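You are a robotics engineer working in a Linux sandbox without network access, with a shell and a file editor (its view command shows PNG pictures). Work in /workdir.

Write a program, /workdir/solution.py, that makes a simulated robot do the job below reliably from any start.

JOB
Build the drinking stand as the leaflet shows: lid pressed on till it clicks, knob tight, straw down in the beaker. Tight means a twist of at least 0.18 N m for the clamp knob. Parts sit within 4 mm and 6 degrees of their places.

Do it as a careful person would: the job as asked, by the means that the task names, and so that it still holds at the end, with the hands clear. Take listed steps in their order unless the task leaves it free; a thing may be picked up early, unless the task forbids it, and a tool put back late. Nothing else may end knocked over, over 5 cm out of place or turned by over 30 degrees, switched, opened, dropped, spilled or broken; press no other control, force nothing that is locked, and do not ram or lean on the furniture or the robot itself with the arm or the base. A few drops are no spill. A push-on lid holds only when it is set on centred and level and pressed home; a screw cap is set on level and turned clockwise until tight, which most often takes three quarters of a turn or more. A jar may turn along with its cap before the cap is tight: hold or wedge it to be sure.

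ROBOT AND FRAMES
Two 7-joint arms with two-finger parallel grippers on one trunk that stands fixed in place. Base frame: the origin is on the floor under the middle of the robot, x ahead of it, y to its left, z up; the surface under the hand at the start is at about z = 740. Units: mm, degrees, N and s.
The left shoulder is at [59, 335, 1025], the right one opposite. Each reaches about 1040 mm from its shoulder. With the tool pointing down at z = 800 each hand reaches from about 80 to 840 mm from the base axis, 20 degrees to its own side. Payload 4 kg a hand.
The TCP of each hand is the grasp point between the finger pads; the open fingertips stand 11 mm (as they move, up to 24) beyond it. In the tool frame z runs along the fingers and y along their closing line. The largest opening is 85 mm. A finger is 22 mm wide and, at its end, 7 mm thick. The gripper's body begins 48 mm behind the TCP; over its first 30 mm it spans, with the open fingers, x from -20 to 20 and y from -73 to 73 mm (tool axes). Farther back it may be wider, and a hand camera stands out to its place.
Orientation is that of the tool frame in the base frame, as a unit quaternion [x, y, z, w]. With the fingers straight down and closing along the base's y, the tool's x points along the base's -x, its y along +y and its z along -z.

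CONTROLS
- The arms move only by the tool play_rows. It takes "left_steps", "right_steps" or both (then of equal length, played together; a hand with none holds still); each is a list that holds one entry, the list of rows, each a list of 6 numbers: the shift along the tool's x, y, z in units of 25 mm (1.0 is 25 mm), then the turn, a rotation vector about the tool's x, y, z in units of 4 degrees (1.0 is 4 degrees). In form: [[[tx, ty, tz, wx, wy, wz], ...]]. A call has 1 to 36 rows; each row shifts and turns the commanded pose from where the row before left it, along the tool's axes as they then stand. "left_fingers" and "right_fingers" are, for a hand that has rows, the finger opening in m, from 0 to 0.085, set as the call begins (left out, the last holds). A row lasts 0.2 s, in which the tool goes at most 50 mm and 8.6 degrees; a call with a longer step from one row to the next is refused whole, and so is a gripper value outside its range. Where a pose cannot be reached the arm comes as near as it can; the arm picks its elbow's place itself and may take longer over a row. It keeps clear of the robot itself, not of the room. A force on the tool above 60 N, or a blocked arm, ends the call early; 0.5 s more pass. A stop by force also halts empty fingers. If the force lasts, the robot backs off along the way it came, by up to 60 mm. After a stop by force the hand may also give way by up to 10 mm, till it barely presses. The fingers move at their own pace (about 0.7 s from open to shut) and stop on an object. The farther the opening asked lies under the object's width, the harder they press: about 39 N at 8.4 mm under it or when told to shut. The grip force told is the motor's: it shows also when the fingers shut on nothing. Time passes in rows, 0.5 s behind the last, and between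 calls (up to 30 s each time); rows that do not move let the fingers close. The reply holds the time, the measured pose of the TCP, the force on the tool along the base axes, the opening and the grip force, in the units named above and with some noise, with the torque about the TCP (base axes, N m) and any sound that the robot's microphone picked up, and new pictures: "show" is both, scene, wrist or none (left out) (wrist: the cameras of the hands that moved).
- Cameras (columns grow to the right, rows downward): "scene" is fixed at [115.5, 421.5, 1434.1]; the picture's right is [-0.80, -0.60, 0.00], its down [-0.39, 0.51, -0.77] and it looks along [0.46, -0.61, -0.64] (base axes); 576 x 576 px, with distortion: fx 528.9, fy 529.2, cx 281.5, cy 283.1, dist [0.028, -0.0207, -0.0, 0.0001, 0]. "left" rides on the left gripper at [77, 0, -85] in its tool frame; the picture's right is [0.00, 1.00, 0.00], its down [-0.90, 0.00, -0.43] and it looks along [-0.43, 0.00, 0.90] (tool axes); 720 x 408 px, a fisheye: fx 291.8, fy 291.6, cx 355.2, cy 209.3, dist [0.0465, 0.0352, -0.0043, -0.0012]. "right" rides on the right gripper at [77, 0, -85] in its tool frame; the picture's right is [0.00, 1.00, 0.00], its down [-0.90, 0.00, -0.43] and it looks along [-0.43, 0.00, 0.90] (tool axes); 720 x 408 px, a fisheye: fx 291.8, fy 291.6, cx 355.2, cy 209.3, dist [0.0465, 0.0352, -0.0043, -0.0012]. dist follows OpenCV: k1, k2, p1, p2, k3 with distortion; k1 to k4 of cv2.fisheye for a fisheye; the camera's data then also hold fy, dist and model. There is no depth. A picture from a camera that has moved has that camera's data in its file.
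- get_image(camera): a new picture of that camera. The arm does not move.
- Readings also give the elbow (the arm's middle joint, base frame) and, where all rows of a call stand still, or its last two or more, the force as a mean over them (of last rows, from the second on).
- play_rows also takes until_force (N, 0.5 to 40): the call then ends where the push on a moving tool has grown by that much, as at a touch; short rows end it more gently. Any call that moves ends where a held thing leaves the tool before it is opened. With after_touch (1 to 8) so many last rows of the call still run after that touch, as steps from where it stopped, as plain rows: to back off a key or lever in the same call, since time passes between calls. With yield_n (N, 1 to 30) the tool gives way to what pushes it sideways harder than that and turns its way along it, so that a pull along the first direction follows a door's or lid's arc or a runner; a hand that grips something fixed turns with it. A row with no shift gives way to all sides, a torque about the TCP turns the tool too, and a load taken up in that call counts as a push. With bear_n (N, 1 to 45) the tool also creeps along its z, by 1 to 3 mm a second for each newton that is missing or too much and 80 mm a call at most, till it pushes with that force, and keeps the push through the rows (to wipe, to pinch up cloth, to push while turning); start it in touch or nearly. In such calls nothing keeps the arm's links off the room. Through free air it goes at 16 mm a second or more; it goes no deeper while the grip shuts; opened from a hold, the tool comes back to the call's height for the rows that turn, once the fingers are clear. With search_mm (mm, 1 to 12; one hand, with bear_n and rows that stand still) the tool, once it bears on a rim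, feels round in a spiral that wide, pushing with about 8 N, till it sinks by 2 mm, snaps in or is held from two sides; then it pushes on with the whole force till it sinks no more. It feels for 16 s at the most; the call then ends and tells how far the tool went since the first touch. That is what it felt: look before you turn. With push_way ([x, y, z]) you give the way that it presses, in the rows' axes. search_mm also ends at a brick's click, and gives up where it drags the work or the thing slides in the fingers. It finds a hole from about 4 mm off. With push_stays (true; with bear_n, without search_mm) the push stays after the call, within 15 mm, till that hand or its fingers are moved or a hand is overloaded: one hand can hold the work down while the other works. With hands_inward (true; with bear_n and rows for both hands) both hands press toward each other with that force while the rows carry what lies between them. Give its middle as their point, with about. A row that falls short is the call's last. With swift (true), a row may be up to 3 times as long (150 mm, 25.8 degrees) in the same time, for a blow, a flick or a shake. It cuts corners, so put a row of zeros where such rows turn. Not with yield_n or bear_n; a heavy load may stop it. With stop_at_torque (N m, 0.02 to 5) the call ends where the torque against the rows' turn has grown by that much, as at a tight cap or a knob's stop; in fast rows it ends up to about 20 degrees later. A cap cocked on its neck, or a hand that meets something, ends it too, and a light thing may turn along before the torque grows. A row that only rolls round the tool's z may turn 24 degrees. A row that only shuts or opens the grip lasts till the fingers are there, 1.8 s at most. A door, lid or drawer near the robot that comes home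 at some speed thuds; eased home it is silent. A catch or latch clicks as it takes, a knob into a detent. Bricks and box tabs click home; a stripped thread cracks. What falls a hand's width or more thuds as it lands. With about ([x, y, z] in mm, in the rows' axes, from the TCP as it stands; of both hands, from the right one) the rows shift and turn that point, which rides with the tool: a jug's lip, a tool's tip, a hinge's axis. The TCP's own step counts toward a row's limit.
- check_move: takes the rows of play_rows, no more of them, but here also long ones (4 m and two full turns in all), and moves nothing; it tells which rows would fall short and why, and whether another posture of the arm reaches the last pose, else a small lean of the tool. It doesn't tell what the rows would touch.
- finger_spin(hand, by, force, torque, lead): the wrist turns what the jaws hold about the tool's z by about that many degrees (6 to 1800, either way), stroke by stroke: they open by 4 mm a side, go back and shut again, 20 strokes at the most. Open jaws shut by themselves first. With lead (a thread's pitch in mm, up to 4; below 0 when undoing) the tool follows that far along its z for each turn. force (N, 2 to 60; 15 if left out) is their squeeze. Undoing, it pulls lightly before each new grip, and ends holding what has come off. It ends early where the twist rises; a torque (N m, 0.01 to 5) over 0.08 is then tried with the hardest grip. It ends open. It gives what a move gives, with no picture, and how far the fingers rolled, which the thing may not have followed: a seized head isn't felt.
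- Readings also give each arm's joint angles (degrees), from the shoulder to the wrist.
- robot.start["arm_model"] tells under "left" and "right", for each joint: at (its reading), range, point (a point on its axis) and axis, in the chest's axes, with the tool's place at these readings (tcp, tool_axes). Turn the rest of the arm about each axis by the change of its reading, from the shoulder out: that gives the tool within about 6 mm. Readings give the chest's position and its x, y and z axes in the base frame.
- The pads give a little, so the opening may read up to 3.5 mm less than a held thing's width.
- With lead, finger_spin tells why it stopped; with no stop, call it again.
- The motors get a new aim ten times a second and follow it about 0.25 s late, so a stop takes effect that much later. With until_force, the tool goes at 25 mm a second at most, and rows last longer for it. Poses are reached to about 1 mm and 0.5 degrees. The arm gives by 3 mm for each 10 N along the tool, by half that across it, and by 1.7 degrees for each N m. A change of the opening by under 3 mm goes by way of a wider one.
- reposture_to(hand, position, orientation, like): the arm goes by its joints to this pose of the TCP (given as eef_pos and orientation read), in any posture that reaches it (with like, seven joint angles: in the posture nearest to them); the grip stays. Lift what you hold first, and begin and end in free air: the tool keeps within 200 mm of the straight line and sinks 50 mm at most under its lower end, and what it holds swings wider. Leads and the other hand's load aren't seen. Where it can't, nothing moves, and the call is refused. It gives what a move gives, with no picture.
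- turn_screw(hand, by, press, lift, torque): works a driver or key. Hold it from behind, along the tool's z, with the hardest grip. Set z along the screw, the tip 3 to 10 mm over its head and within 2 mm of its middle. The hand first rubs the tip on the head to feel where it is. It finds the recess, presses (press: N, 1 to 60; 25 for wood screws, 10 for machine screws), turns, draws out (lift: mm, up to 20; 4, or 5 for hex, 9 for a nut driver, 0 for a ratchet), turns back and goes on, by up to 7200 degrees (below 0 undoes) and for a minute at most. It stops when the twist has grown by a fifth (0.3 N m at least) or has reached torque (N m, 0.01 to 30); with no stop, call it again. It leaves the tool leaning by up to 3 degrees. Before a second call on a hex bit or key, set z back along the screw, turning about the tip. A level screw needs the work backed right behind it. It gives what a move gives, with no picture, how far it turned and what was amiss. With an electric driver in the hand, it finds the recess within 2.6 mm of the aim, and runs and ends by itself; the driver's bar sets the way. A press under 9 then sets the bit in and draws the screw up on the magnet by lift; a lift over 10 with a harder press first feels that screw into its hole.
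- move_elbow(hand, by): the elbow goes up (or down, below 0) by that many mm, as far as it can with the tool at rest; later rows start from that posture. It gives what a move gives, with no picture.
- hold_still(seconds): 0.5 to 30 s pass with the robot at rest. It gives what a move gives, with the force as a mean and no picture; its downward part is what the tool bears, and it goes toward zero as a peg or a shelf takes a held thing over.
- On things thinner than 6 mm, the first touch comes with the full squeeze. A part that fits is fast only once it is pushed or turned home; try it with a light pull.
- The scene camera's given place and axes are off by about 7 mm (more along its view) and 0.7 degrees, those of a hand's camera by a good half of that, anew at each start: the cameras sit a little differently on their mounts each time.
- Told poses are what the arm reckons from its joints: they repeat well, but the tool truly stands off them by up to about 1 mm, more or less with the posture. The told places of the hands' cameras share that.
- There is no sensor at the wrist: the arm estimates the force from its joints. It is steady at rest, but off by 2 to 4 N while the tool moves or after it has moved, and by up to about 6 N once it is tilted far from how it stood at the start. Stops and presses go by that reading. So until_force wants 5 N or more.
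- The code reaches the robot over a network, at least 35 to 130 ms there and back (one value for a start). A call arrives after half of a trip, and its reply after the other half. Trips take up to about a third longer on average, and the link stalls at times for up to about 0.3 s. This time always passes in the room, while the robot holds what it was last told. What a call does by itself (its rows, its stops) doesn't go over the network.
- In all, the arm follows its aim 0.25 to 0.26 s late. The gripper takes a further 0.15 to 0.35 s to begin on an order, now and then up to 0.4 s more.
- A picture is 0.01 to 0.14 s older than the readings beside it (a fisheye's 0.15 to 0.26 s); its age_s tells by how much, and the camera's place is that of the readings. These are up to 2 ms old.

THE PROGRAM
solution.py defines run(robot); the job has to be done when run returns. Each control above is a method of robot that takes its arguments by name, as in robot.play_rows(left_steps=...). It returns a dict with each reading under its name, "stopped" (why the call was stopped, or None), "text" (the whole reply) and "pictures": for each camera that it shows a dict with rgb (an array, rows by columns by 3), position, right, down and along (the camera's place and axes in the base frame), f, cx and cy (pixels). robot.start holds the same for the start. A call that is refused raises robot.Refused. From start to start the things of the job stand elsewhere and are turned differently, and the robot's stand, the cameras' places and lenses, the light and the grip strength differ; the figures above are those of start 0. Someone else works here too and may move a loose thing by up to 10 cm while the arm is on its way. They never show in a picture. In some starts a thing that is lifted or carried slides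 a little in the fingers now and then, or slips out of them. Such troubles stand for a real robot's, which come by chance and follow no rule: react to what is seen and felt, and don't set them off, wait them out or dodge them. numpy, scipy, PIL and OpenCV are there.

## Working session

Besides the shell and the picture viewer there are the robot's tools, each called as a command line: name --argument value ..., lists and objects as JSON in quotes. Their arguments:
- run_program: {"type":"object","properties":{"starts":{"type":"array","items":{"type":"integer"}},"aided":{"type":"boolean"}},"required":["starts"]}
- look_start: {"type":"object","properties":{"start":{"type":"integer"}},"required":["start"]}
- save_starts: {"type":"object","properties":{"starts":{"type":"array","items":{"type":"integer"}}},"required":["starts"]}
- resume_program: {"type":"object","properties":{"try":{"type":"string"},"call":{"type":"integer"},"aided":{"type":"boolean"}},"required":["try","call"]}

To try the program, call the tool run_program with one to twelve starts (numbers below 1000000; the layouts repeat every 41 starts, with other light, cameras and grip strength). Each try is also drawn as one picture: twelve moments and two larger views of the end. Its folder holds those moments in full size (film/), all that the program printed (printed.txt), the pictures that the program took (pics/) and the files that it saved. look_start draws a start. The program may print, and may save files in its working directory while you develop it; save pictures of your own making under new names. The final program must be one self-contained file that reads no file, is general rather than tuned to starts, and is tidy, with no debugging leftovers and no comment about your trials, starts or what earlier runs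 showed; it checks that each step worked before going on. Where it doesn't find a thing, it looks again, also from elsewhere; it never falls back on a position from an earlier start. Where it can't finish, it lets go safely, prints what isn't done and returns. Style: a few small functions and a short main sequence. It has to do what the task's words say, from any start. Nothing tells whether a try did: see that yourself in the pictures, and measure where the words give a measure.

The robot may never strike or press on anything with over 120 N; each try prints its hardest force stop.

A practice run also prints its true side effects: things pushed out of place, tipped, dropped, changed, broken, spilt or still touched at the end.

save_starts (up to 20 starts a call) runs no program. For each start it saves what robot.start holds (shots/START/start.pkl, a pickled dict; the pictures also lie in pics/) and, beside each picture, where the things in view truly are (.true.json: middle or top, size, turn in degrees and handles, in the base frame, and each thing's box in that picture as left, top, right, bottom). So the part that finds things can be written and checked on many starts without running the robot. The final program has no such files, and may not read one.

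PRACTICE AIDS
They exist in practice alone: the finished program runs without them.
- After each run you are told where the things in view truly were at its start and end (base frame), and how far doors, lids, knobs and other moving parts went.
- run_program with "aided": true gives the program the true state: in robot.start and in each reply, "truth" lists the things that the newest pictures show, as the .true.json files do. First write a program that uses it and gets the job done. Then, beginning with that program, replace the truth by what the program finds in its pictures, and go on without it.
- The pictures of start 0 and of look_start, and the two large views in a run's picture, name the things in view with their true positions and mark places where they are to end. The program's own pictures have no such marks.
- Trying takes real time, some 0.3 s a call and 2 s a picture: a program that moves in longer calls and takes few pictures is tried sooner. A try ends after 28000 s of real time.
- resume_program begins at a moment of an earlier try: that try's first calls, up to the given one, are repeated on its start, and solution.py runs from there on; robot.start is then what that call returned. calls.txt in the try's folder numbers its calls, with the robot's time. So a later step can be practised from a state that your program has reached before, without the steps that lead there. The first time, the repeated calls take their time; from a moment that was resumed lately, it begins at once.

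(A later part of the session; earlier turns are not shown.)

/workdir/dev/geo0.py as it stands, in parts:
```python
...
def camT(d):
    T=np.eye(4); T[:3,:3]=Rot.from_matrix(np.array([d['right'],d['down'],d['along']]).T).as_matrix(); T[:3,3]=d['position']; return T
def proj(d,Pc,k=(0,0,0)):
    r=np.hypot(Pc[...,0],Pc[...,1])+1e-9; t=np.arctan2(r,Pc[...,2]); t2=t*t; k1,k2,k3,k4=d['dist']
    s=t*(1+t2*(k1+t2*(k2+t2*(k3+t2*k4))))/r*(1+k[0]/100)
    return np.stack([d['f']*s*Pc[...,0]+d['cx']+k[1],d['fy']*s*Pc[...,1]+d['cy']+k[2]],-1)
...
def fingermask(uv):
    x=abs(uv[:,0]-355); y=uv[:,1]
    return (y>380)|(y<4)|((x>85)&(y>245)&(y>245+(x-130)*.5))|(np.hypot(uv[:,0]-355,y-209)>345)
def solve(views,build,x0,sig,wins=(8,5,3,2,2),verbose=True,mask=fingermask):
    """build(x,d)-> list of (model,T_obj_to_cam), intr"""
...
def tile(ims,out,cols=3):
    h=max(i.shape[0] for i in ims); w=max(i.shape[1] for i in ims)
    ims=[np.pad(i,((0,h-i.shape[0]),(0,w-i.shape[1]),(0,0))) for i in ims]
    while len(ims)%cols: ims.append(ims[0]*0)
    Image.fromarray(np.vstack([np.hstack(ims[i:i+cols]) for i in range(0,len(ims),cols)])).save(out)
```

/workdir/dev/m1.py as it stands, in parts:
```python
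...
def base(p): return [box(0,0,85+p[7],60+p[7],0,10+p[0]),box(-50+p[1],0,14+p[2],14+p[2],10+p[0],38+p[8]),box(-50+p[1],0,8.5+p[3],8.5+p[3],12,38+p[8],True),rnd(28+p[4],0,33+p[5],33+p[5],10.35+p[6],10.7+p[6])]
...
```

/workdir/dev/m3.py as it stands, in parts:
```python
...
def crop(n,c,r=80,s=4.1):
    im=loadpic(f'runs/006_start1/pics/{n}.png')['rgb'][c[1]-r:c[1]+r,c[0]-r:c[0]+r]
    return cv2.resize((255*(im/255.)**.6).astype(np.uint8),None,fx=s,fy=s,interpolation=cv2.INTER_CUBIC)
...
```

View /tmp/m.png

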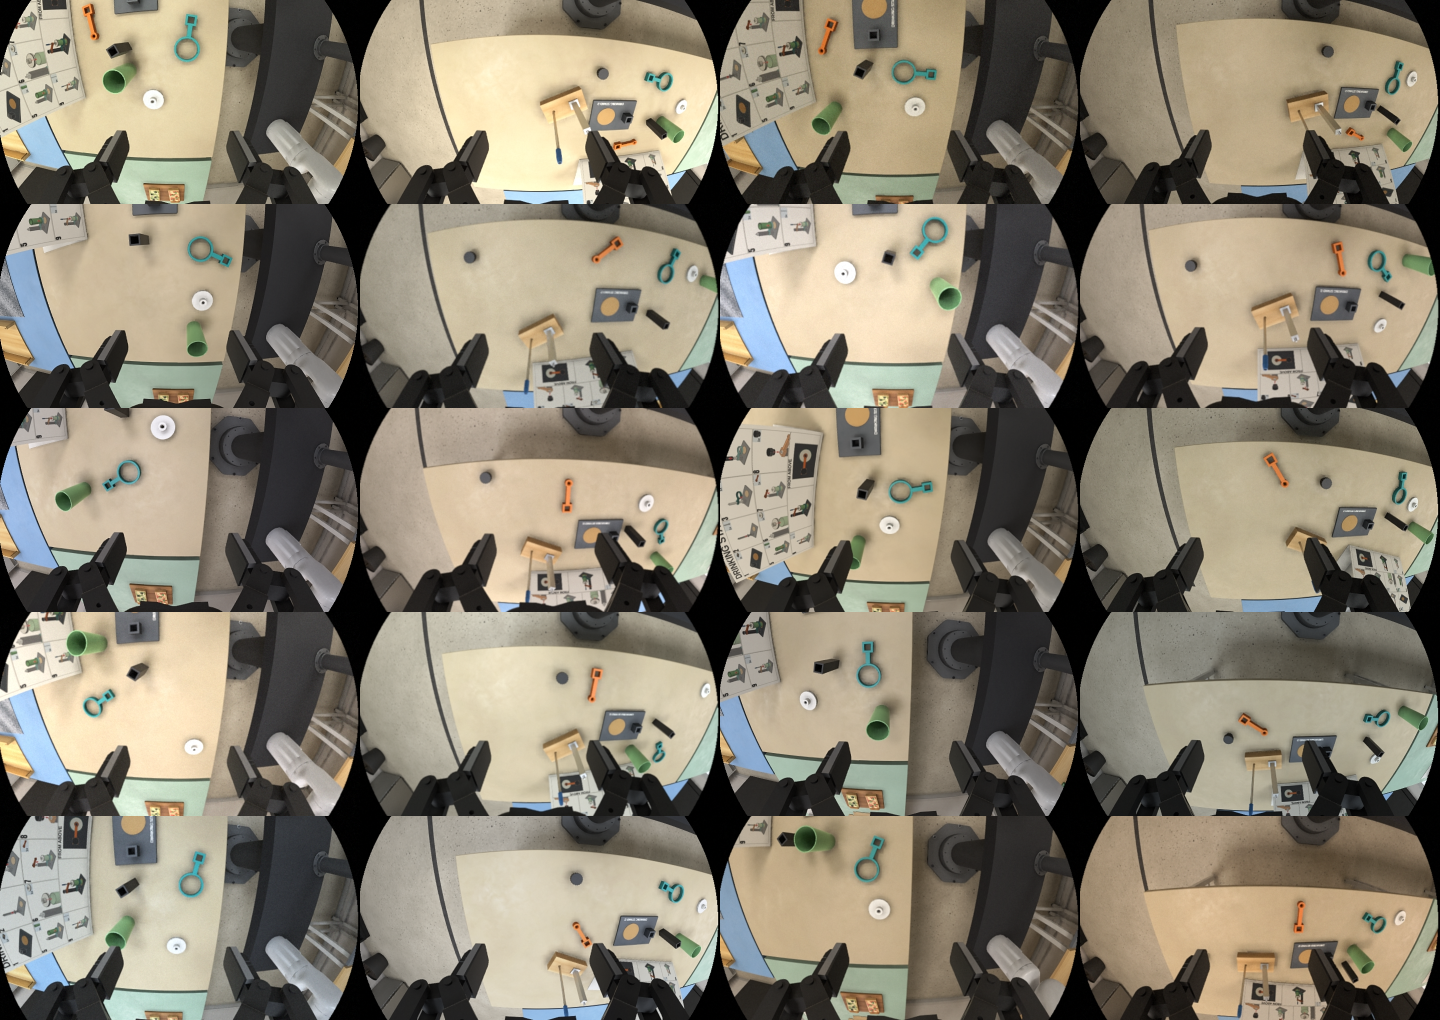

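```bash
mkdir -p /workdir/src && cd /workdir && cat > src/1_geo.py <<'E'
"""Builds the drinking stand with two arms and their hand cameras.

Each part is a small solid model. It is found by its colour, measured by fitting its edges to the pictures,
and moved with a grasp and a path that are checked against the other things. Units: mm, degrees, N.
"""
from collections import namedtuple
from itertools import product

import cv2
import numpy as np
from numpy.linalg import inv, norm
from scipy.ndimage import map_coordinates
from scipy.spatial.transform import Rotation

TABLE = 740.0
AREA = np.array([[230.0, -720.0], [860.0, 520.0]])
DOWN = np.diag([-1.0, 1.0, -1.0, 1.0])
random = np.random.default_rng(0)


class Trouble(Exception):
    """A step did not go as planned."""


# ---------------------------------------------------------------- poses and shapes

def rigid(shift, rotation):
    pose = np.tile(np.eye(4), (*np.shape(shift)[:-1], 1, 1))
    pose[..., :3, :3], pose[..., :3, 3] = rotation.as_matrix().reshape(pose[..., :3, :3].shape), shift
    return pose


def frame(x=0, y=0, z=0, yaw=0, pitch=0, roll=0):
    """A pose as a 4x4 matrix, or a stack of them where the arguments are arrays."""
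    v = np.stack(np.broadcast_arrays(x, y, z, yaw, pitch, roll), -1).astype(float)
    return rigid(v[..., :3], Rotation.from_euler('ZYX', v[..., 3:].reshape(-1, 3), degrees=True))


def nudged(pose, step):
    """The pose shifted by step[:3] and turned about its origin by step[3:], both in the outer axes."""
    step = np.asarray(step, float)
    turned = rigid(step[..., :3], Rotation.from_rotvec(step[..., 3:].reshape(-1, 3), degrees=True)) @ pose
    turned[..., :3, 3] = pose[..., :3, 3] + step[..., :3]
    return turned


def gap(start, end):
    """The step that nudges one pose into another."""
    turn = Rotation.from_matrix(end[:3, :3] @ start[:3, :3].T).as_rotvec(degrees=True)
    return np.r_[end[:3, 3] - start[:3, 3], turn]


def mapped(pose, points):
    return points @ np.swapaxes(pose[..., :3, :3], -1, -2) + pose[..., None, :3, 3]


def heading(pose):
    return np.degrees(np.arctan2(pose[..., 1, 0], pose[..., 0, 0]))


# A box (half sizes a, b) or a cone (radii a, b) on the x axis; one without a colour is a hole.
Solid = namedtuple('Solid', 'round x a b low high colour')


def box(x, a, b, low, high, colour=None):
    return Solid(False, x, a, b, low, high, colour)


def cone(x, a, b, low, high, colour=None):
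    return Solid(True, x, a, b, low, high, colour)


def outside(a, b):
    return np.hypot(np.maximum(a, 0), np.maximum(b, 0)) + np.minimum(np.maximum(a, b), 0)


def distance(solids, points):
    """Signed distance from points to a shape."""
    result = np.full(points.shape[:-1], np.inf)
    for s in solids:
        x, y, z = points[..., 0] - s.x, points[..., 1], points[..., 2]
        if s.round:
            side = np.hypot(x, y) - np.interp(z, [s.low, s.high], [s.a, s.b])
        else:
            side = outside(abs(x) - s.a, abs(y) - s.b)
        ends = np.maximum(s.low - z, z - s.high)
        result = np.minimum(result, outside(side, ends)) if s.colour else np.maximum(result, -outside(side, ends - .6))
    return result


def line(start, end, most=40):
    """Points along a line, each followed by the line's direction."""
    start, run = np.array(start, float), np.subtract(end, start)
    count = int(np.clip(norm(run) / 2.5, 2, most))
    return np.c_[start + run * (np.arange(count)[:, None] + .5) / count, np.tile(run / norm(run), (count, 1))]


def rims(s):
    """The edges of a solid."""
    if s.round:
        t = np.linspace(0, 2 * np.pi, int(np.clip(2.5 * s.b, 12, 72)), endpoint=False)
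        return [np.c_[s.x + r * np.cos(t), r * np.sin(t), 0 * t + z, -np.sin(t), np.cos(t), 0 * t]
                for r, z in ((s.a, s.low), (s.b, s.high))]
    corners = [(s.x - s.a, -s.b), (s.x + s.a, -s.b), (s.x + s.a, s.b), (s.x - s.a, s.b)]
    return [line((*corners[i], z0), (*corners[j], z1)) for i in range(4)
            for j, z0, z1 in ((i - 1, s.low, s.low), (i - 1, s.high, s.high), (i, s.low, s.high))]


def flanks(s, eye):
    """The two lines where a cone's side turns away from the eye."""
    radius = s.a + (s.b - s.a) * (eye[2] - s.low) / (s.high - s.low)
    spread = np.arccos(np.clip(radius / np.hypot(eye[0] - s.x, eye[1]), -1, 1))
    return [line((s.x + s.a * np.cos(t), s.a * np.sin(t), s.low), (s.x + s.b * np.cos(t), s.b * np.sin(t), s.high))
            for t in np.arctan2(eye[1], eye[0] - s.x) + np.array([-spread, spread])]


class Thing:
    """A part or fixture: its shape, how it is gripped, where it belongs and where it is now.

    turns: how many ways it fits, turned about its z (0: round). grips: (x, z, width) of places to hold it.
    seat: its (x, z) on the base. entry: how far above the seat its way in begins. onto: what it is set on.
    """

    def __init__(self, name, solids, turns=1, grips=(), seat=(0, 0), entry=0, onto=None):
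        self.name, self.solids, self.turns, self.grips, self.entry, self.onto = name, solids, turns, grips, entry, onto
        self.seat = frame(seat[0], 0, seat[1])
        self.pose = self.carrier = None
        edges = np.vstack([e for s in solids for e in rims(s)])
        self.creases = edges[abs(abs(self.filled(edges) - .5) - .28) < .19]
        low, high = edges[:, :3].min(0), edges[:, :3].max(0)
        self.middle, self.radius = (low + high) / 2, norm(high - low) / 2
        cloud = random.uniform(low - 8, high + 8, (60000, 3))
        depth = distance(solids, cloud)
        self.skin, self.halo = cloud[abs(depth + 1.5) < 1][:400], cloud[abs(depth - 5) < 2][:100]

    def filled(self, edges):
        """The share of a small circle around each edge point that lies in the material."""
        u = np.cross(edges[:, 3:], [.3, .5, .81])
        u /= norm(u, axis=1)[:, None]
        t = np.arange(16)[:, None, None] * np.pi / 8 + .1
        circle = edges[:, :3] + .25 * (np.cos(t) * u + np.sin(t) * np.cross(edges[:, 3:], u))
        return (distance(self.solids, circle) < 0).mean(0)

    def edges(self, eye):
        sides = np.vstack([np.zeros((0, 6))] + [e for s in self.solids if s.round and s.colour for e in flanks(s, eye)])
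        return np.vstack([self.creases, sides[abs(self.filled(sides) - .4) < .3]])

    def colours(self, points):
        """The colour of the solid nearest to each point."""
        solids = [s for s in self.solids if s.colour]
        return np.array([s.colour for s in solids])[np.argmin([distance([s], points) for s in solids], 0)]


def catalogue():
    """The fixtures, then the parts in the leaflet's order."""
    square_hole = box(0, 8.8, 8.8, 0, 16)
    return {thing.name: thing for thing in [
        Thing('leaflet', [box(0, 210, 148, -2, 0, 'paper')]),
        Thing('block', [box(0, 65, 35, 0, 30, 'wood')], 2),
        Thing('base', [box(50, 85, 60, 0, 9.5, 'dark'), box(0, 14, 14, 9.5, 38, 'dark'),
                       cone(78, 33, 33, 9.5, 12, 'wood'), box(0, 9, 9, 13, 38)]),
        Thing('post', [box(0, 8, 8, 0, 162, 'steel'), box(0, 14, 14, 25, 31, 'steel'), cone(0, 3, 3, 162, 173, 'steel')],
              4, [(0, 135, 16), (0, 95, 16)], (0, 13), 25, 'base'),
        Thing('ring', [box(0, 14.3, 14.3, 0, 16, 'teal'), box(30, 16, 6, 0, 16, 'teal'),
                       cone(78, 34.5, 34.5, 0, 16, 'teal'), cone(78, 29.5, 29.5, 0, 16), square_hole],
              1, [(22, 8, 12), (26, 8, 12), (29, 8, 12), (33, 8, 12)], (0, 44), 142, 'post'),
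        Thing('spacer', [box(0, 12.5, 12.5, 0, 100, 'dark'), box(0, 8.8, 8.8, 0, 100)],
              4, [(0, 75, 25)], (0, 60), 126, 'post'),
        Thing('beaker', [cone(0, 25, 29, 0, 112, 'green'), cone(0, 23, 27, 4, 112)],
              0, [(0, 92, 57)], (78, 12), 48, 'ring'),
        Thing('lid', [cone(0, 26.5, 26.5, 0, 7, 'white'), cone(0, 32, 32, 7, 10, 'white'),
                      cone(0, 10.7, 10.7, 10, 24.5, 'white'), cone(0, 4.2, 4.2, 0, 22), cone(0, 4.2, 6.5, 22, 24.5)],
              0, [(0, 19, 22)], (78, 117), 8, 'beaker'),
        Thing('guide', [box(0, 14.3, 14.3, 0, 16, 'orange'), box(42, 28, 6, 1, 15, 'orange'),
                        cone(78, 10.8, 10.8, 0, 16, 'orange'), cone(78, 4.5, 4.5, 0, 13.5),
                        cone(78, 4.5, 6.8, 13.5, 16), square_hole],
              1, [(33, 8, 12), (42, 8, 12)], (0, 160), 26, 'post'),
        Thing('knob', [cone(0, 13, 13, 0, 11, 'dark'), cone(0, 16.7, 16.7, 11, 25, 'dark')],
              0, [(0, 18, 34)], (0, 176), 10, 'post'),
        Thing('straw', [cone(0, 3.7, 3.7, 0, 185, 'steel'), cone(0, 5.5, 5.5, 185, 225, 'blue')],
              0, [(0, 208, 11)], (78, 16), 160, 'guide')]}


def fingertips(opening):
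    """How far the fingertips stand beyond the TCP."""
    return np.sqrt(57.15 ** 2 - (opening / 2 - 5.2) ** 2) - 32.4


def hand_balls(opening, count=5):
    """The gripper, camera and wrist as balls (x, y, z, radius) in the tool frame."""
    y, z = opening / 2, fingertips(opening)
    rods = [((x, y + 4, z - 4, 4), (x, y + 4, z - 36, 4)) for x in (-7, 0, 7)]
    rods += [((x, y + 7.5, z - 30, 7), (x, 12.7, -62, 7)) for x in (-12, 0, 12)]
    rods += [((x, y + 25, z - 36, 9), (x, 58, -75, 9)) for x in (-6, 6)]
    rods += [((0, y + 12, z - 22, 9), (0, y + 22, z - 36, 9)), ((0, 0, -68, 20), (0, 45, -72, 20)),
             ((56, 0, -153, 22), (56, 30, -153, 22))]
    rods += [tuple(np.multiply(rod, [1, -1, 1, 1])) for rod in rods]
    rods += [((0, 0, -98, 38), (0, 0, -310, 50)), ((-40, 0, -102, 22), (80, 0, -100, 22))]
    return np.vstack([np.linspace(a, b, count) for a, b in rods])
E
cat > dev/lib.py <<'E'
import sys,pickle,glob,json,time,os
import numpy as np
np.set_printoptions(suppress=True,linewidth=200,precision=2)
def load(*names):
    src=''.join(open(f).read()+'\n\n' for f in sorted(glob.glob('/workdir/src/[0-9]*.py')) if not names or os.path.basename(f)[0] in names)
    open('/tmp/all_%d.py'%os.getpid(),'w').write(src)
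    g={}; exec(compile(src,'/tmp/all_%d.py'%os.getpid(),'exec'),g); return g
NAMES={'stand base':'base','parts block':'block','square post':'post','steel straw':'straw','beaker ring':'ring','spacer tube':'spacer','straw guide':'guide','clamp knob':'knob','slim beaker':'beaker','beaker lid':'lid','leaflet':'leaflet'}
def true_poses(g,truth):
    frame=g['frame']; out={}
    for t in truth:
        n=NAMES.get(t['name'])
        if not n: continue
        if n=='leaflet' and t['centre'][1]>400: continue
        off={'base':-50,'ring':-49,'guide':-37.2}.get(n,0)
        out[n]=frame(*t['centre'][:2],t['foot_top_z'][0],t['yaw'])@frame(off)
        if n=='leaflet': out[n]=out[n]@frame(0,-29,133,roll=63)
    return out
E
cat > /tmp/a.py <<'E'
import sys; sys.path.insert(0,'dev')
from lib import *
import geo0,cv2
g=load('1'); globals().update(g)
t=time.time(); C=catalogue(); print(time.time()-t,[(n,len(c.creases),len(c.skin),len(c.halo)) for n,c in C.items()])
import matplotlib; matplotlib.use('Agg'); import matplotlib.pyplot as plt
fig,ax=plt.subplots(2,2,figsize=(15,12)); ax=ax.ravel()
cols=dict(base='k',block='brown',post='gray',ring='c',spacer='purple',beaker='g',lid='m',guide='orange',knob='r',straw='b',table='y',leaflet='pink',pad='olive')
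for s in range(10):
    D=pickle.load(open(f'runs/014_start{s}/survey.pkl','rb'))
    TP=true_poses(g,[t for d in D for t in d['truth']])
    for d in D:
        p=d['pic']; Ti=inv(geo0.camT(p)); im=cv2.GaussianBlur(p['rgb'].astype(np.float32),(0,0),.7)
        def samp(P):
            uv=geo0.proj(p,mapped(Ti,P)); ok=~geo0.fingermask(uv)&(uv[:,1]>0); uv=uv[ok].round().astype(int); return np.log(im[uv[:,1],uv[:,0]]+4)
        tb=samp(np.c_[random.uniform([330,-550],[700,400],(2000,2)),np.full(2000,740)]); ref=np.median(tb,0)
        if s<10 and d is D[1] or d is D[4]: print(s,d['side'],np.exp(ref))
        S={'table':tb[:40]}
        for n,T in TP.items():
            P=C[n].skin[:200]
            if n=='base': S['pad']=samp(mapped(T,np.c_[random.uniform([65,-12],[90,12],(8,2)),np.full(8,12)])); P=P[np.hypot(P[:,0]-78,P[:,1])>42]
            if n=='straw': continue
            P=P*[.8,.8,1] if n in('beaker','lid','knob','spacer','block','post') else P
            S[n]=samp(mapped(T,P[:14]))
        for n,v in S.items():
            v=v-ref
            if len(v)==0: continue
            a,b,l=v[:,0]-v[:,1],(v[:,0]+v[:,1])/2-v[:,2],v.mean(1)
            ax[0].plot(a,b,'.',c=cols[n],ms=2); ax[1].plot(b,l,'.',c=cols[n],ms=2)
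            if n in('table','block','pad','lid','leaflet','post'): ax[2].plot(a,b,'.',c=cols[n],ms=3); ax[3].plot(b,l,'.',c=cols[n],ms=3)
ax[2].axis([-.25,.35,-.5,.6]); ax[3].axis([-.5,.6,-1,.6])
for a in ax: a.grid()
plt.tight_layout(); plt.savefig('/tmp/m.png',dpi=80)
E
python3 /tmp/a.py
```

```text
0.1369621753692627 [('leaflet', 328, 400, 100), ('block', 320, 400, 100), ('base', 676, 400, 100), ('post', 320, 400, 100), ('ring', 508, 400, 100), ('spacer', 456, 400, 100), ('beaker', 211, 400, 100), ('lid', 382, 400, 100), ('guide', 389, 400, 100), ('knob', 146, 400, 100), ('straw', 50, 400, 100)]Traceback (most recent call last):
  File "/tmp/a.py", line 6, in <module>
    import matplotlib; matplotlib.use('Agg'); import matplotlib.pyplot as plt
    ^^^^^^^^^^^^^^^^^
ModuleNotFoundError: No module named 'matplotlib'
```

```bash
cd /workdir && python3 - <<'E'
s=open('/tmp/a.py').read()
s=s.replace("import matplotlib; matplotlib.use('Agg'); import matplotlib.pyplot as plt\n","""from PIL import Image,ImageColor
class Ax:
    def __init__(s,b): s.b=b; s.im=np.full((480,640,3),255,np.uint8)
    def xy(s,x,y): return int((x-s.b[0])/(s.b[1]-s.b[0])*640),int(480-(y-s.b[2])/(s.b[3]-s.b[2])*480)
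    def plot(s,a,b,_,c,ms):
        for x,y in zip(a,b): cv2.circle(s.im,s.xy(x,y),1,ImageColor.getrgb(c),-1)
    def grid(s):
        st=.5 if s.b[1]-s.b[0]>2 else .1
        for v in np.arange(-4,4,st):
            x,y=s.xy(v,v); cv2.line(s.im,(x,0),(x,480),(200,200,200)); cv2.line(s.im,(0,y),(640,y),(200,200,200))
            cv2.putText(s.im,'%.1f'%v,(x,474),0,.35,(0,0,0)); cv2.putText(s.im,'%.1f'%v,(2,y),0,.35,(0,0,0))
""").replace("fig,ax=plt.subplots(2,2,figsize=(15,12)); ax=ax.ravel()","ax=[Ax([-2,1.5,-1.2,1.6]),Ax([-1.2,1.6,-2.5,.6]),Ax([-.25,.35,-.5,.6]),Ax([-.5,.6,-1,.6])]\nfor a in ax: a.grid()")
s=s.replace("base='k'","base='black'").replace("ring='c'","ring='cyan'").replace("beaker='g'","beaker='green'").replace("lid='m'","lid='magenta'").replace("knob='r'","knob='red'").replace("straw='b'","straw='blue'").replace("table='y'","table='gold'").replace("leaflet='pink'","leaflet='blue'")
s=s[:s.index("ax[2].axis")]+"Image.fromarray(np.vstack([np.hstack([a.im for a in ax[:2]]),np.hstack([a.im for a in ax[2:]])])).save('/tmp/m.png')\n"
s=s.replace("print(s,d['side'],np.exp(ref))","print(np.exp(ref).round(),end='')")
open('/tmp/a.py','w').write(s)
E
python3 /tmp/a.py | tail -1
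```

```text
[230. 213. 171.][246. 225. 183.][185. 165. 130.][185. 166. 133.][204. 187. 158.][197. 184. 157.][247. 226. 195.][199. 179. 150.][207. 189. 166.][219. 197. 168.][201. 181. 147.][189. 176. 147.][249. 225. 189.][219. 207. 180.][186. 171. 147.][177. 171. 150.][208. 203. 180.][216. 206. 183.][193. 172. 138.][199. 171. 134.]
```

View /tmp/m.png

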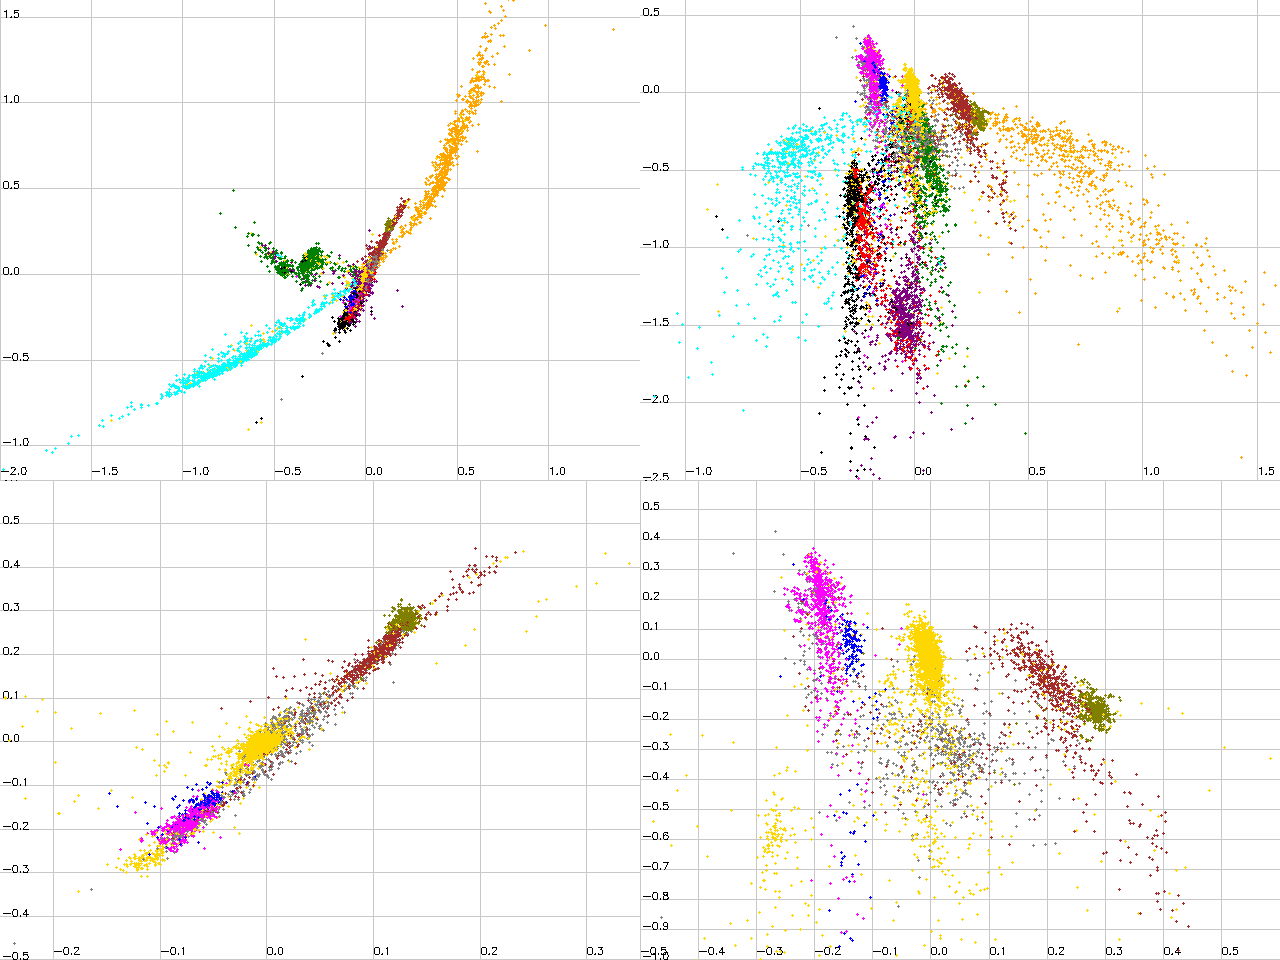

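```bash
cd /workdir && grep -h mount runs/014_start{0,3,5}/printed.txt | cut -c1-62 | paste - - | head -12
python3 - <<'E'
s=open('/workdir/src/1_geo.py').read()
s=s.replace("from scipy.ndimage import map_coordinates\n","")
s=s.replace("""    seat: its (x, z) on the base. entry: how far above the seat its way in begins. onto: what it is set on.
""","""    rests: the pitches at which it can rest on the table. seat: its (x, z) on the base.
    entry: how far above the seat its way in begins. onto: what it is set on.
""")
s=s.replace("def __init__(self, name, solids, turns=1, grips=(), seat=(0, 0), entry=0, onto=None):","def __init__(self, name, solids, turns=1, rests=(0,), grips=(), seat=(0, 0), entry=0, onto=None):")
s=s.replace("""        self.skin, self.halo = cloud[abs(depth + 1.5) < 1][:400], cloud[abs(depth - 5) < 2][:100]
""","""        self.skin, self.halo = cloud[abs(depth + 1.2) < 1][:400], cloud[abs(depth - 5) < 2][:100]
        self.rests = [frame(pitch=pitch) @ frame(*-self.middle) for pitch in rests]
        self.rests = [frame(z=-mapped(rest, edges[:, :3])[:, 2].min()) @ rest for rest in self.rests]
""")
s=s.replace("""        solids = [s for s in self.solids if s.colour]
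        return np.array([s.colour for s in solids])[np.argmin([distance([s], points) for s in solids], 0)]""","""        solids = [s for s in self.solids if s.colour]
        nearest = np.argmin([distance([s], points) for s in solids], 0)
        return np.array([list(COLOURS).index(s.colour) for s in solids])[nearest]""")
a=s.index("        Thing('leaflet'"); b=s.index("def fingertips")
s=s[:a]+"""        Thing('leaflet', [box(0, 148, 210, -2, 0, 'paper')], rests=[-63]),
        Thing('block', [box(0, 65, 35, 0, 30, 'wood')]),
        Thing('base', [box(50, 85, 60, 0, 9.5, 'slate'), box(0, 14, 14, 9.5, 38, 'slate'),
                       cone(78, 33, 33, 9.5, 12, 'wood'), box(0, 9, 9, 13, 38)]),
        Thing('post', [box(0, 8, 8, 0, 162, 'steel'), box(0, 14, 14, 25, 31, 'steel'), cone(0, 3, 3, 162, 173, 'steel')],
              4, [92], [(0, 138, 16), (0, 100, 16)], (0, 13), 25, 'base'),
        Thing('ring', [box(0, 14.3, 14.3, 0, 16, 'teal'), box(30, 16, 6, 0, 16, 'teal'),
                       cone(78, 34.5, 34.5, 0, 16, 'teal'), cone(78, 29.5, 29.5, 0, 16), square_hole],
              1, [0], [(22, 8, 12), (26, 8, 12), (29, 8, 12), (33, 8, 12)], (0, 44), 142, 'post'),
        Thing('spacer', [box(0, 12.5, 12.5, 0, 100, 'black'), box(0, 8.8, 8.8, 0, 100)],
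              4, [0, 90], [(0, 75, 25)], (0, 60), 126, 'post'),
        Thing('beaker', [cone(0, 25, 29, 0, 112, 'green'), cone(0, 23, 27, 4, 112)],
              0, [0, 88], [(0, 92, 57)], (78, 12), 48, 'ring'),
        Thing('lid', [cone(0, 26.5, 26.5, 0, 7, 'white'), cone(0, 32, 32, 7, 10, 'white'),
                      cone(0, 10.7, 10.7, 10, 24.5, 'white'), cone(0, 4.2, 4.2, 0, 22), cone(0, 4.2, 6.5, 22, 24.5)],
              0, [0], [(0, 19, 22)], (78, 117), 8, 'beaker'),
        Thing('guide', [box(0, 14.3, 14.3, 0, 16, 'orange'), box(42, 28, 6, 1, 15, 'orange'),
                        cone(78, 10.8, 10.8, 0, 16, 'orange'), cone(78, 4.5, 4.5, 0, 13.5),
                        cone(78, 4.5, 6.8, 13.5, 16), square_hole],
              1, [0], [(33, 8, 12), (42, 8, 12)], (0, 160), 26, 'post'),
        Thing('knob', [cone(0, 13, 13, 0, 11, 'black'), cone(0, 16.7, 16.7, 11, 25, 'black')],
              0, [0, 90], [(0, 18, 34)], (0, 176), 10, 'post'),
        Thing('straw', [cone(0, 3.7, 3.7, 0, 185, 'steel'), cone(0, 5.5, 5.5, 185, 225, 'blue')],
              0, [90], [(0, 208, 11)], (78, 16), 160, 'guide')]}


"""+s[b:]
s=s.replace("random = np.random.default_rng(0)\n","""random = np.random.default_rng(0)

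# Ranges of log(red / green), log(yellow / blue) and log brightness, each relative to the table top.
COLOURS = {
    'teal': [(-3, -.3), (-1.3, -.17), (-2.5, .1)], 'green': [(-1.2, -.17), (-.1, .7), (-2.8, .1)],
    'orange': [(.25, 2), (.3, 3), (-2.5, .2)], 'blue': [(-3, -.3), (-3, -.6), (-2.5, -.4)],
    'wood': [(.035, .24), (.09, .5), (-1.1, .3)], 'white': [(-.17, 0), (-.3, -.1), (-.4, 1)],
    'paper': [(-.13, 0), (-.24, -.08), (-.5, .4)], 'slate': [(-.22, 0), (-.45, -.14), (-2.5, -.35)],
    'black': [(-.2, .14), (-.4, .2), (-4, -.6)], 'steel': [(-.12, .13), (-.25, .25), (-.8, -.17)]}
""")
open('/workdir/src/1_geo.py','w').write(s)
E
cat > src/2_see.py <<'E'
# ---------------------------------------------------------------- seeing

class Picture:
    """One picture of a hand camera, with a map for each colour and a mask of what the hand leaves in view."""

    def __init__(self, shot, hand):
        self.shot, self.hand = shot, hand
        axes = np.transpose([shot['right'], shot['down'], shot['along']])
        self.told = rigid(shot['position'], Rotation.from_matrix(axes))
        rgb = shot['rgb'].astype(np.float32) + 4
        self.tones = cv2.GaussianBlur(16 * np.sqrt(rgb), (0, 0), .6)
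        self.free = self.unmasked()
        logs = np.log(cv2.GaussianBlur(rgb, (0, 0), .8))
        if hand.table_colour is None:
            u, v, free = self.pixels(mapped(inv(self.pose), random.uniform([330, -550, TABLE], [700, 400, TABLE], (3000, 3))))
            hand.table_colour = np.median(logs[v[free], u[free]], 0)
        shades = (logs - hand.table_colour) @ np.float32([[1, .5, 1 / 3], [-1, .5, 1 / 3], [0, -1, 1 / 3]])
        shades = np.ascontiguousarray(np.moveaxis(shades, -1, 0))
        self.maps = np.array([np.min([np.clip(.5 + np.minimum(s - low, high - s) / soft, 0, 1) for s, (low, high), soft
                                      in zip(shades, ranges, (.05, .06, .15))], 0) for ranges in COLOURS.values()])

    @property
    def pose(self):
        return self.told @ self.hand.mount

    def project(self, points):
        """Pixel places of points in the camera's frame."""
        lens, across = self.shot, np.hypot(points[..., 0], points[..., 1]) + 1e-9
        angle = np.minimum(np.arctan2(across, points[..., 2]), 1.5)
        scale = angle * np.polyval([*lens['dist'][::-1], 1], angle * angle) / across
        return points[..., :2] * scale[..., None] * [lens['f'], lens['fy']] + [lens['cx'], lens['cy']]

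    def pixels(self, points):
        u, v = np.moveaxis(np.clip(self.project(points) + .5, 0, np.array(self.free.shape[::-1]) - 1).astype(int), -1, 0)
        return u, v, self.free[v, u]

    def unmasked(self):
        mask = np.zeros(self.tones.shape[:2], np.uint8)
        cv2.circle(mask, (mask.shape[1] // 2, mask.shape[0] // 2), mask.shape[1] // 2 - 12, 1, -1)
        mask[:3] = mask[-3:] = 0
        balls = hand_balls(self.hand.opening, 16)
        balls = balls[balls[:, 2] > -76]
        centres = mapped(inv(self.pose) @ self.hand.pose, balls[:, :3])
        for place, size in zip(self.project(centres), (balls[:, 3] + 2) / norm(centres, axis=1) * self.shot['f']):
            cv2.circle(mask, place.astype(int).tolist(), int(size) + 1, 0, -1)
        return mask > 0

    def nearest_edges(self, places, normals, window):
        """How far along its normal the best edge lies from each place, and how sharp that edge is."""
        steps = np.arange(-window - 1, window + 1.01, .25)
        grid = places[:, None] + steps[:, None] * normals[:, None]
        profile = sum(cv2.remap(self.tones, (grid + side * normals[:, None, ::-1] * [1, -1]).astype(np.float32),
                                None, cv2.INTER_LINEAR) for side in (-1, 0, 1))
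        slope = norm(profile[:, 6:] - profile[:, :-6], axis=-1) / 4.5
        before, here, after, steps = slope[:, :-2], slope[:, 1:-1], slope[:, 2:], steps[4:-4]
        merit = ((here >= after) & (here > before)) * np.minimum(here, 15) * np.exp(-(steps / window) ** 2)
        best = np.arange(len(places)), merit.argmax(1)
        shift = (before - after)[best] / np.minimum((before - 2 * here + after)[best], -1e-6) / 8
        return steps[best[1]] + np.clip(shift, -.2, .2), here[best] * (merit[best] > 0)


def evidence(thing, poses, pictures, count=100):
    """For each pose: how much the thing's colours show on it rather than around it."""
    points = np.vstack([thing.skin[:count], thing.halo[:count]])
    colours, agree, seen = thing.colours(points), 0, .3
    for picture in pictures:
        u, v, free = picture.pixels(mapped(inv(picture.pose) @ poses, points))
        agree, seen = agree + picture.maps[colours, v, u] * free, seen + free
    agree = agree / seen
    return agree[..., :count].mean(-1) - .7 * agree[..., count:].mean(-1)


def search(thing, pictures, anchor, local, span, count):
    """The few poses with the best colour evidence within a span of shifts and turns about an anchor frame."""
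    def place(steps):
        return anchor @ nudged(np.eye(4), steps) @ local
    steps = random.uniform(-1, 1, (count, 6)) * span
    steps = steps[np.argsort(-evidence(thing, place(steps), pictures, 8))[:96]]
    stride = np.minimum(np.repeat([1, 80 / thing.radius], 3) * max(1, thing.radius / 80), np.divide(span, 15))
    for scale in (9, 6, 4, 2.5, 1.5):
        tries = steps[:, None] + random.normal(size=(len(steps), 12, 6)) * stride * scale * (np.arange(12) > 0)[:, None]
        score = evidence(thing, place(tries), pictures, 50)
        best = np.argsort(-score.max(1))[:len(steps) // 2]
        steps = tries[best, score.argmax(1)[best]]
    return place(steps)


def outline(thing, pose, picture, others):
    """The thing's edge points that neither it, the hand nor other things hide."""
    eye = (inv(pose) @ picture.pose)[:3, 3]
    edges = thing.edges(eye)
    edges = edges[picture.pixels(mapped(inv(picture.pose) @ pose, edges[:, :3]))[2]]
    rays = edges[:, None, :3] + (eye - edges[:, None, :3]) * np.geomspace(.8 / norm(eye - thing.middle), .9, 50)[:, None]
    hidden = (distance(thing.solids, rays) < 0).any(1)
    for other in others:
        if other is not thing and other.pose is not None:
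            points = mapped(inv(other.pose) @ pose, rays[:, 12:])
            if (norm(points[::8] - other.middle, axis=-1) < other.radius + 10).any():
                hidden |= (distance(other.solids, points) < 0).any(1)
    return edges[~hidden]


def misfits(edges, pose, pivot, picture, window):
    """Edge offsets in pixels, their weights, and how they change with a nudge of the thing and of the camera."""
    view = inv(picture.pose) @ pose
    points = mapped(view, edges[:, :3])
    places = picture.project(points)
    rates = np.stack([picture.project(points + axis / 100) - places for axis in np.eye(3)], -1) * 100
    tangents = np.einsum('nij,nj->ni', rates, edges[:, 3:] @ view[:3, :3].T)
    normals = tangents[:, ::-1] * [1, -1] / (norm(tangents, axis=1)[:, None] + 1e-9)
    offsets, sharpness = picture.nearest_edges(places, normals, window)
    pull, axes = np.einsum('ni,nij->nj', normals, rates), inv(picture.pose) @ pivot
    moments = np.radians(np.cross(points - axes[:3, 3], pull))
    slopes = np.c_[pull @ axes[:3, :3], moments @ axes[:3, :3], -pull, -np.radians(np.cross(points, pull))]
    return offsets, np.clip((sharpness - 2.5) / 10, 0, 1), slopes


Fit = namedtuple('Fit', 'pose score support seen normal slope')


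def refine(thing, pose, pictures, others, sigma, anchor=None, windows=(6, 4, 3, 2, 2)):
    """Fits the thing's edges to the pictures; sigma tells how far it may shift and turn about the anchor frame."""
    anchor = frame(*mapped(pose, thing.middle)[0]) if anchor is None else anchor
    sights = [(picture, outline(thing, pose, picture, others)) for picture in pictures]
    sights = [(picture, edges) for picture, edges in sights if len(edges) > 10]
    if not sights:
        return Fit(pose, 0, 0, 0, np.eye(12), np.zeros(12))
    local, step, prior = inv(anchor) @ pose, np.zeros(6), np.diag(np.power(sigma, -2.0))
    for window in windows:
        pivot = anchor @ frame(*step[:3])
        offsets, weights, slopes = map(np.concatenate, zip(*[
            misfits(edges, pose, pivot, picture, window) for picture, edges in sights]))
        change = np.zeros(6)
        for _ in range(6):
            left = offsets - slopes[:, :6] @ change
            trusted = slopes * (weights / (1 + (4 * left / window) ** 2))[:, None]
            normal = trusted.T @ slopes
            normal[:6, :6] += prior
            change = np.linalg.solve(normal[:6, :6], trusted[:, :6].T @ offsets - prior @ step)
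        step += change
        pose = anchor @ nudged(np.eye(4), step) @ local
    support = (np.minimum(3 * weights, 1) * np.exp(-left ** 2)).sum() / (len(left) + 10)
    return Fit(pose, support + evidence(thing, pose, pictures), support, len(left), normal, trusted.T @ left)


def calibrate(hand, things, pictures):
    """Finds how the camera sits on its mount, from things seen from several sides."""
    prior = np.diag(np.array([3, 3, 5, .5, .5, .5]) ** -2.0)
    for window in (6, 4, 3, 2, 2):
        normal, slope = prior.copy(), -prior @ gap(np.eye(4), hand.mount)
        for thing in things:
            fit = refine(thing, thing.pose, pictures, things, [20, 20, .1, .05, .05, 10], windows=[window] * 2)
            thing.pose, coupling = fit.pose, fit.normal[:6, 6:]
            normal += fit.normal[6:, 6:] - coupling.T @ np.linalg.solve(fit.normal[:6, :6], coupling)
            slope += fit.slope[6:]
        hand.mount = hand.mount @ nudged(np.eye(4), np.linalg.solve(normal, slope))
E
cat >> dev/lib.py <<'E'
class FakeHand:
    def __init__(s): s.mount=np.eye(4); s.table_colour=None
def survey(g,s,keep=(0,1,2,4,5,6)):
    D=pickle.load(open(f'/workdir/runs/014_start{s}/survey.pkl','rb')); H={'left':FakeHand(),'right':FakeHand()}; P=[]
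    for i in keep:
        d=D[i]; h=H[d['side']]; r=d['reply']; h.opening=r[d['side']+'_opening']
        h.pose=g['rigid'](r[d['side']+'_eef_pos'],g['Rotation'].from_quat(r[d['side']+'_orientation'])); P.append(g['Picture'](d['pic'],h))
    return H,P,true_poses(g,[t for d in D for t in d['truth']])
def overlay(g,pic,items,others=(),sc=2,crop=None):
    import cv2
    im=pic.shot['rgb'].copy(); im[~pic.free,2]=np.maximum(im[~pic.free,2],110); im=cv2.resize(im,None,fx=sc,fy=sc,interpolation=cv2.INTER_CUBIC)
    for th,T in items:
        e=g['outline'](th,T,pic,others)
        for p in pic.project(g['mapped'](np.linalg.inv(pic.pose)@T,e[:,:3])):
            u,v=np.round((p+.5)*sc-.5).astype(int); im[v:v+1+(sc>1),u:u+1+(sc>1)]=(255,0,255)
    return im if crop is None else im[crop[1]*sc:crop[3]*sc,crop[0]*sc:crop[2]*sc]
def tile(ims,out,cols=2):
    from PIL import Image
    h=max(i.shape[0] for i in ims); w=max(i.shape[1] for i in ims)
    ims=[np.pad(i,((0,h-i.shape[0]),(0,w-i.shape[1]),(0,0))) for i in ims]
    while len(ims)%cols: ims.append(ims[0]*0)
    Image.fromarray(np.vstack([np.hstack(ims[i:i+cols]) for i in range(0,len(ims),cols)])).save(out)
E
sed -i "s/out\[n\]=out\[n\]@frame(0,-29,133,roll=63)/out[n]=out[n]@frame(0,-29,133,90,-63)/" dev/lib.py
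cat > /tmp/a.py <<'E'
import sys; sys.path.insert(0,'dev')
from lib import *
g=load('1','2'); globals().update(g)
for s in map(int,sys.argv[1:]):
    t=time.time(); C=catalogue(); H,P,TP=survey(g,s); o=f'{s} {time.time()-t:.1f}s'
    for n,th in C.items():
        if n in('post','straw'): continue
        t=time.time(); F=[]
        for rest in th.rests:
            for p in search(th,P,frame(*AREA.mean(0),TABLE),rest,[*np.diff(AREA,axis=0)[0]/2,0,0,0,180],20000)[:2]:
                F.append(refine(th,p,P,C.values(),[10,10,2,2,2,10]))
        f=max(F,key=lambda f:f.score); th.pose=f.pose
        e=mapped(f.pose,th.middle)-mapped(TP[n],th.middle) if n in TP else np.full((1,3),np.nan)
        o+=f'\n  {n} {time.time()-t:.1f}s {f.score:.2f} sup {f.support:.2f} n {f.seen} err {e[0].round(1)} yaw {(heading(f.pose)-heading(TP.get(n,f.pose))+180)%360-180:.1f} others {[round(float(x.score),2) for x in F]}'
    print(o)
    for side,h in H.items():
        t=time.time(); calibrate(h,[C[n] for n in C if n not in('post','straw','leaflet')],[p for p in P if p.hand is h]); print(side,gap(np.eye(4),h.mount),time.time()-t)
tile([overlay(g,p,[(th,th.pose) for th in C.values() if th.pose is not None],C.values(),sc=1) for p in P],'/tmp/m.png')
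E
python3 /tmp/a.py 0 3
```

```text
   mount [ 76.97  -0.09 -84.75] [-0.4309 -0.0004  0.9023] [-71	   mount [ 76.6    0.25 -85.  ] [-0.429  -0.0013  0.9033] [-0.
   mount [ 76.8   -0.22 -85.1 ] [-0.4297  0.0008  0.903 ] [-2.	   mount [ 77.28   0.2  -84.81] [-0.4316  0.0002  0.902 ] [-19
   mount [ 77.43  -0.8  -84.16] [-0.4304 -0.0008  0.9027] [-71	   mount [ 76.12  -0.3  -83.99] [-0.4312 -0.0007  0.9022] [-1.
   mount [ 76.53   0.56 -84.25] [-0.4299  0.0011  0.9029] [-3.	   mount [ 77.08   0.06 -84.01] [-0.429   0.0003  0.9033] [-20
   mount [ 77.    0.3 -84.9] [-0.4298  0.0007  0.9029] [-71.6,	   mount [ 76.8   -0.18 -84.6 ] [-0.4296 -0.      0.903 ] [-0.
   mount [ 77.03   0.   -84.95] [-0.4306  0.0006  0.9026] [-2.	   mount [ 76.66  -0.32 -84.72] [-0.4304  0.0006  0.9026] [-19
   mount [ 77.63  -0.69 -83.86] [-0.4297 -0.0012  0.903 ] [-69	   mount [ 77.25  -0.08 -83.53] [-0.4323 -0.0002  0.9017] [-1.
   mount [ 77.63   0.77 -83.56] [-0.4306  0.0015  0.9026] [-3.	   mount [ 78.1    0.26 -84.  ] [-0.4294 -0.0005  0.9031] [-20
   mount [ 77.2  -0.2 -84.8] [-0.4295 -0.0003  0.9031] [-71.2,	   mount [ 76.8    0.46 -84.9 ] [-0.4297 -0.0007  0.903 ] [-1.
   mount [ 76.33  -0.4  -84.85] [-0.4316  0.0027  0.9021] [-2.	   mount [ 76.92  -0.17 -84.89] [-0.4313 -0.0003  0.9022] [-19
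   mount [ 76.2   -0.18 -84.2 ] [-0.4295 -0.0019  0.9031] [-70	   mount [ 76.46   0.76 -83.97] [-0.4317 -0.0018  0.902 ] [-1.
   mount [ 77.34   0.06 -84.29] [-0.431   0.001   0.9024] [-3.	   mount [ 77.06  -0.68 -84.12] [-0.4287  0.0016  0.9034] [-20
0 0.4s
  leaflet 0.4s 0.39 sup 0.15 n 396 err [  50.6 -115.9    0.5] yaw -149.5 others [0.39, 0.32]
  block 0.4s 0.62 sup 0.26 n 1108 err [-0.7 23.8  1.8] yaw -11.5 others [0.6, 0.62]
  base 0.4s 0.44 sup 0.15 n 2285 err [-24.8 -20.4  -1.8] yaw 28.4 others [0.39, 0.44]
  ring 0.4s 1.41 sup 0.69 n 2037 err [-0.4 -0.7 -2.3] yaw 0.2 others [1.41, 1.41]
  spacer 0.7s 1.21 sup 0.70 n 1278 err [ 0.4 -0.9 -0.3] yaw 179.6 others [1.21, 1.21, 0.74, 0.74]
  beaker 0.7s 0.98 sup 0.63 n 1164 err [-0.2 -0.4 -1.4] yaw -138.7 others [0.96, 0.98, 0.41, 0.34]
  lid 0.4s 1.08 sup 0.64 n 1001 err [-0.6 -0.2 -2.2] yaw -38.7 others [1.07, 1.08]
  guide 0.4s 1.27 sup 0.68 n 1479 err [ 1.4 -1.4 -0.6] yaw -0.1 others [1.27, 1.26]
  knob 0.7s 1.30 sup 0.65 n 423 err [ 0.1 -1.  -1. ] yaw 20.6 others [1.3, 1.3, 1.01, 1.01]
left [ 0.13 -0.52  1.35 -0.08 -0.1  -0.23] 0.8141627311706543
right [ 2.09 -1.13 -2.65 -0.11 -0.27 -0.06] 0.736220121383667
3 0.3s
  leaflet 0.3s 0.44 sup 0.17 n 356 err [109.3 -15.1  -1.4] yaw 3.9 others [0.44, 0.41]
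  block 0.3s 0.80 sup 0.48 n 1107 err [-3.7 -7.7 -1.9] yaw 0.4 others [0.64, 0.8]
  base 0.4s 0.47 sup 0.13 n 2345 err [  8.9 -31.8  -1.9] yaw -44.8 others [0.44, 0.47]
  ring 0.3s 0.85 sup 0.42 n 1663 err [-1.2 -0.5 -0. ] yaw 1.6 others [0.85, 0.84]
  spacer 0.6s 0.75 sup 0.33 n 1265 err [-3.2 -2.5  1.1] yaw 171.5 others [0.75, 0.68, 0.58, 0.58]
  beaker 0.6s 0.78 sup 0.45 n 1034 err [-4.6  0.4  3.7] yaw 146.6 others [0.78, 0.78, 0.45, 0.47]
  lid 0.3s 0.86 sup 0.40 n 1072 err [ 0.3 -1.8 -0.1] yaw 68.3 others [0.86, 0.86]
  guide 0.3s 0.86 sup 0.40 n 1324 err [-7.2  1.2  1.3] yaw 0.0 others [0.83, 0.86]
  knob 0.5s 0.83 sup 0.43 n 275 err [ 81.5 645.7  -1.6] yaw -75.5 others [0.83, 0.83, 0.81, 0.81]
left [-0.52  2.18  2.17  0.32  0.22 -0.51] 0.674492597579956
right [-2.91  5.33  1.63  0.4   0.26 -0.08] 0.7207660675048828
```

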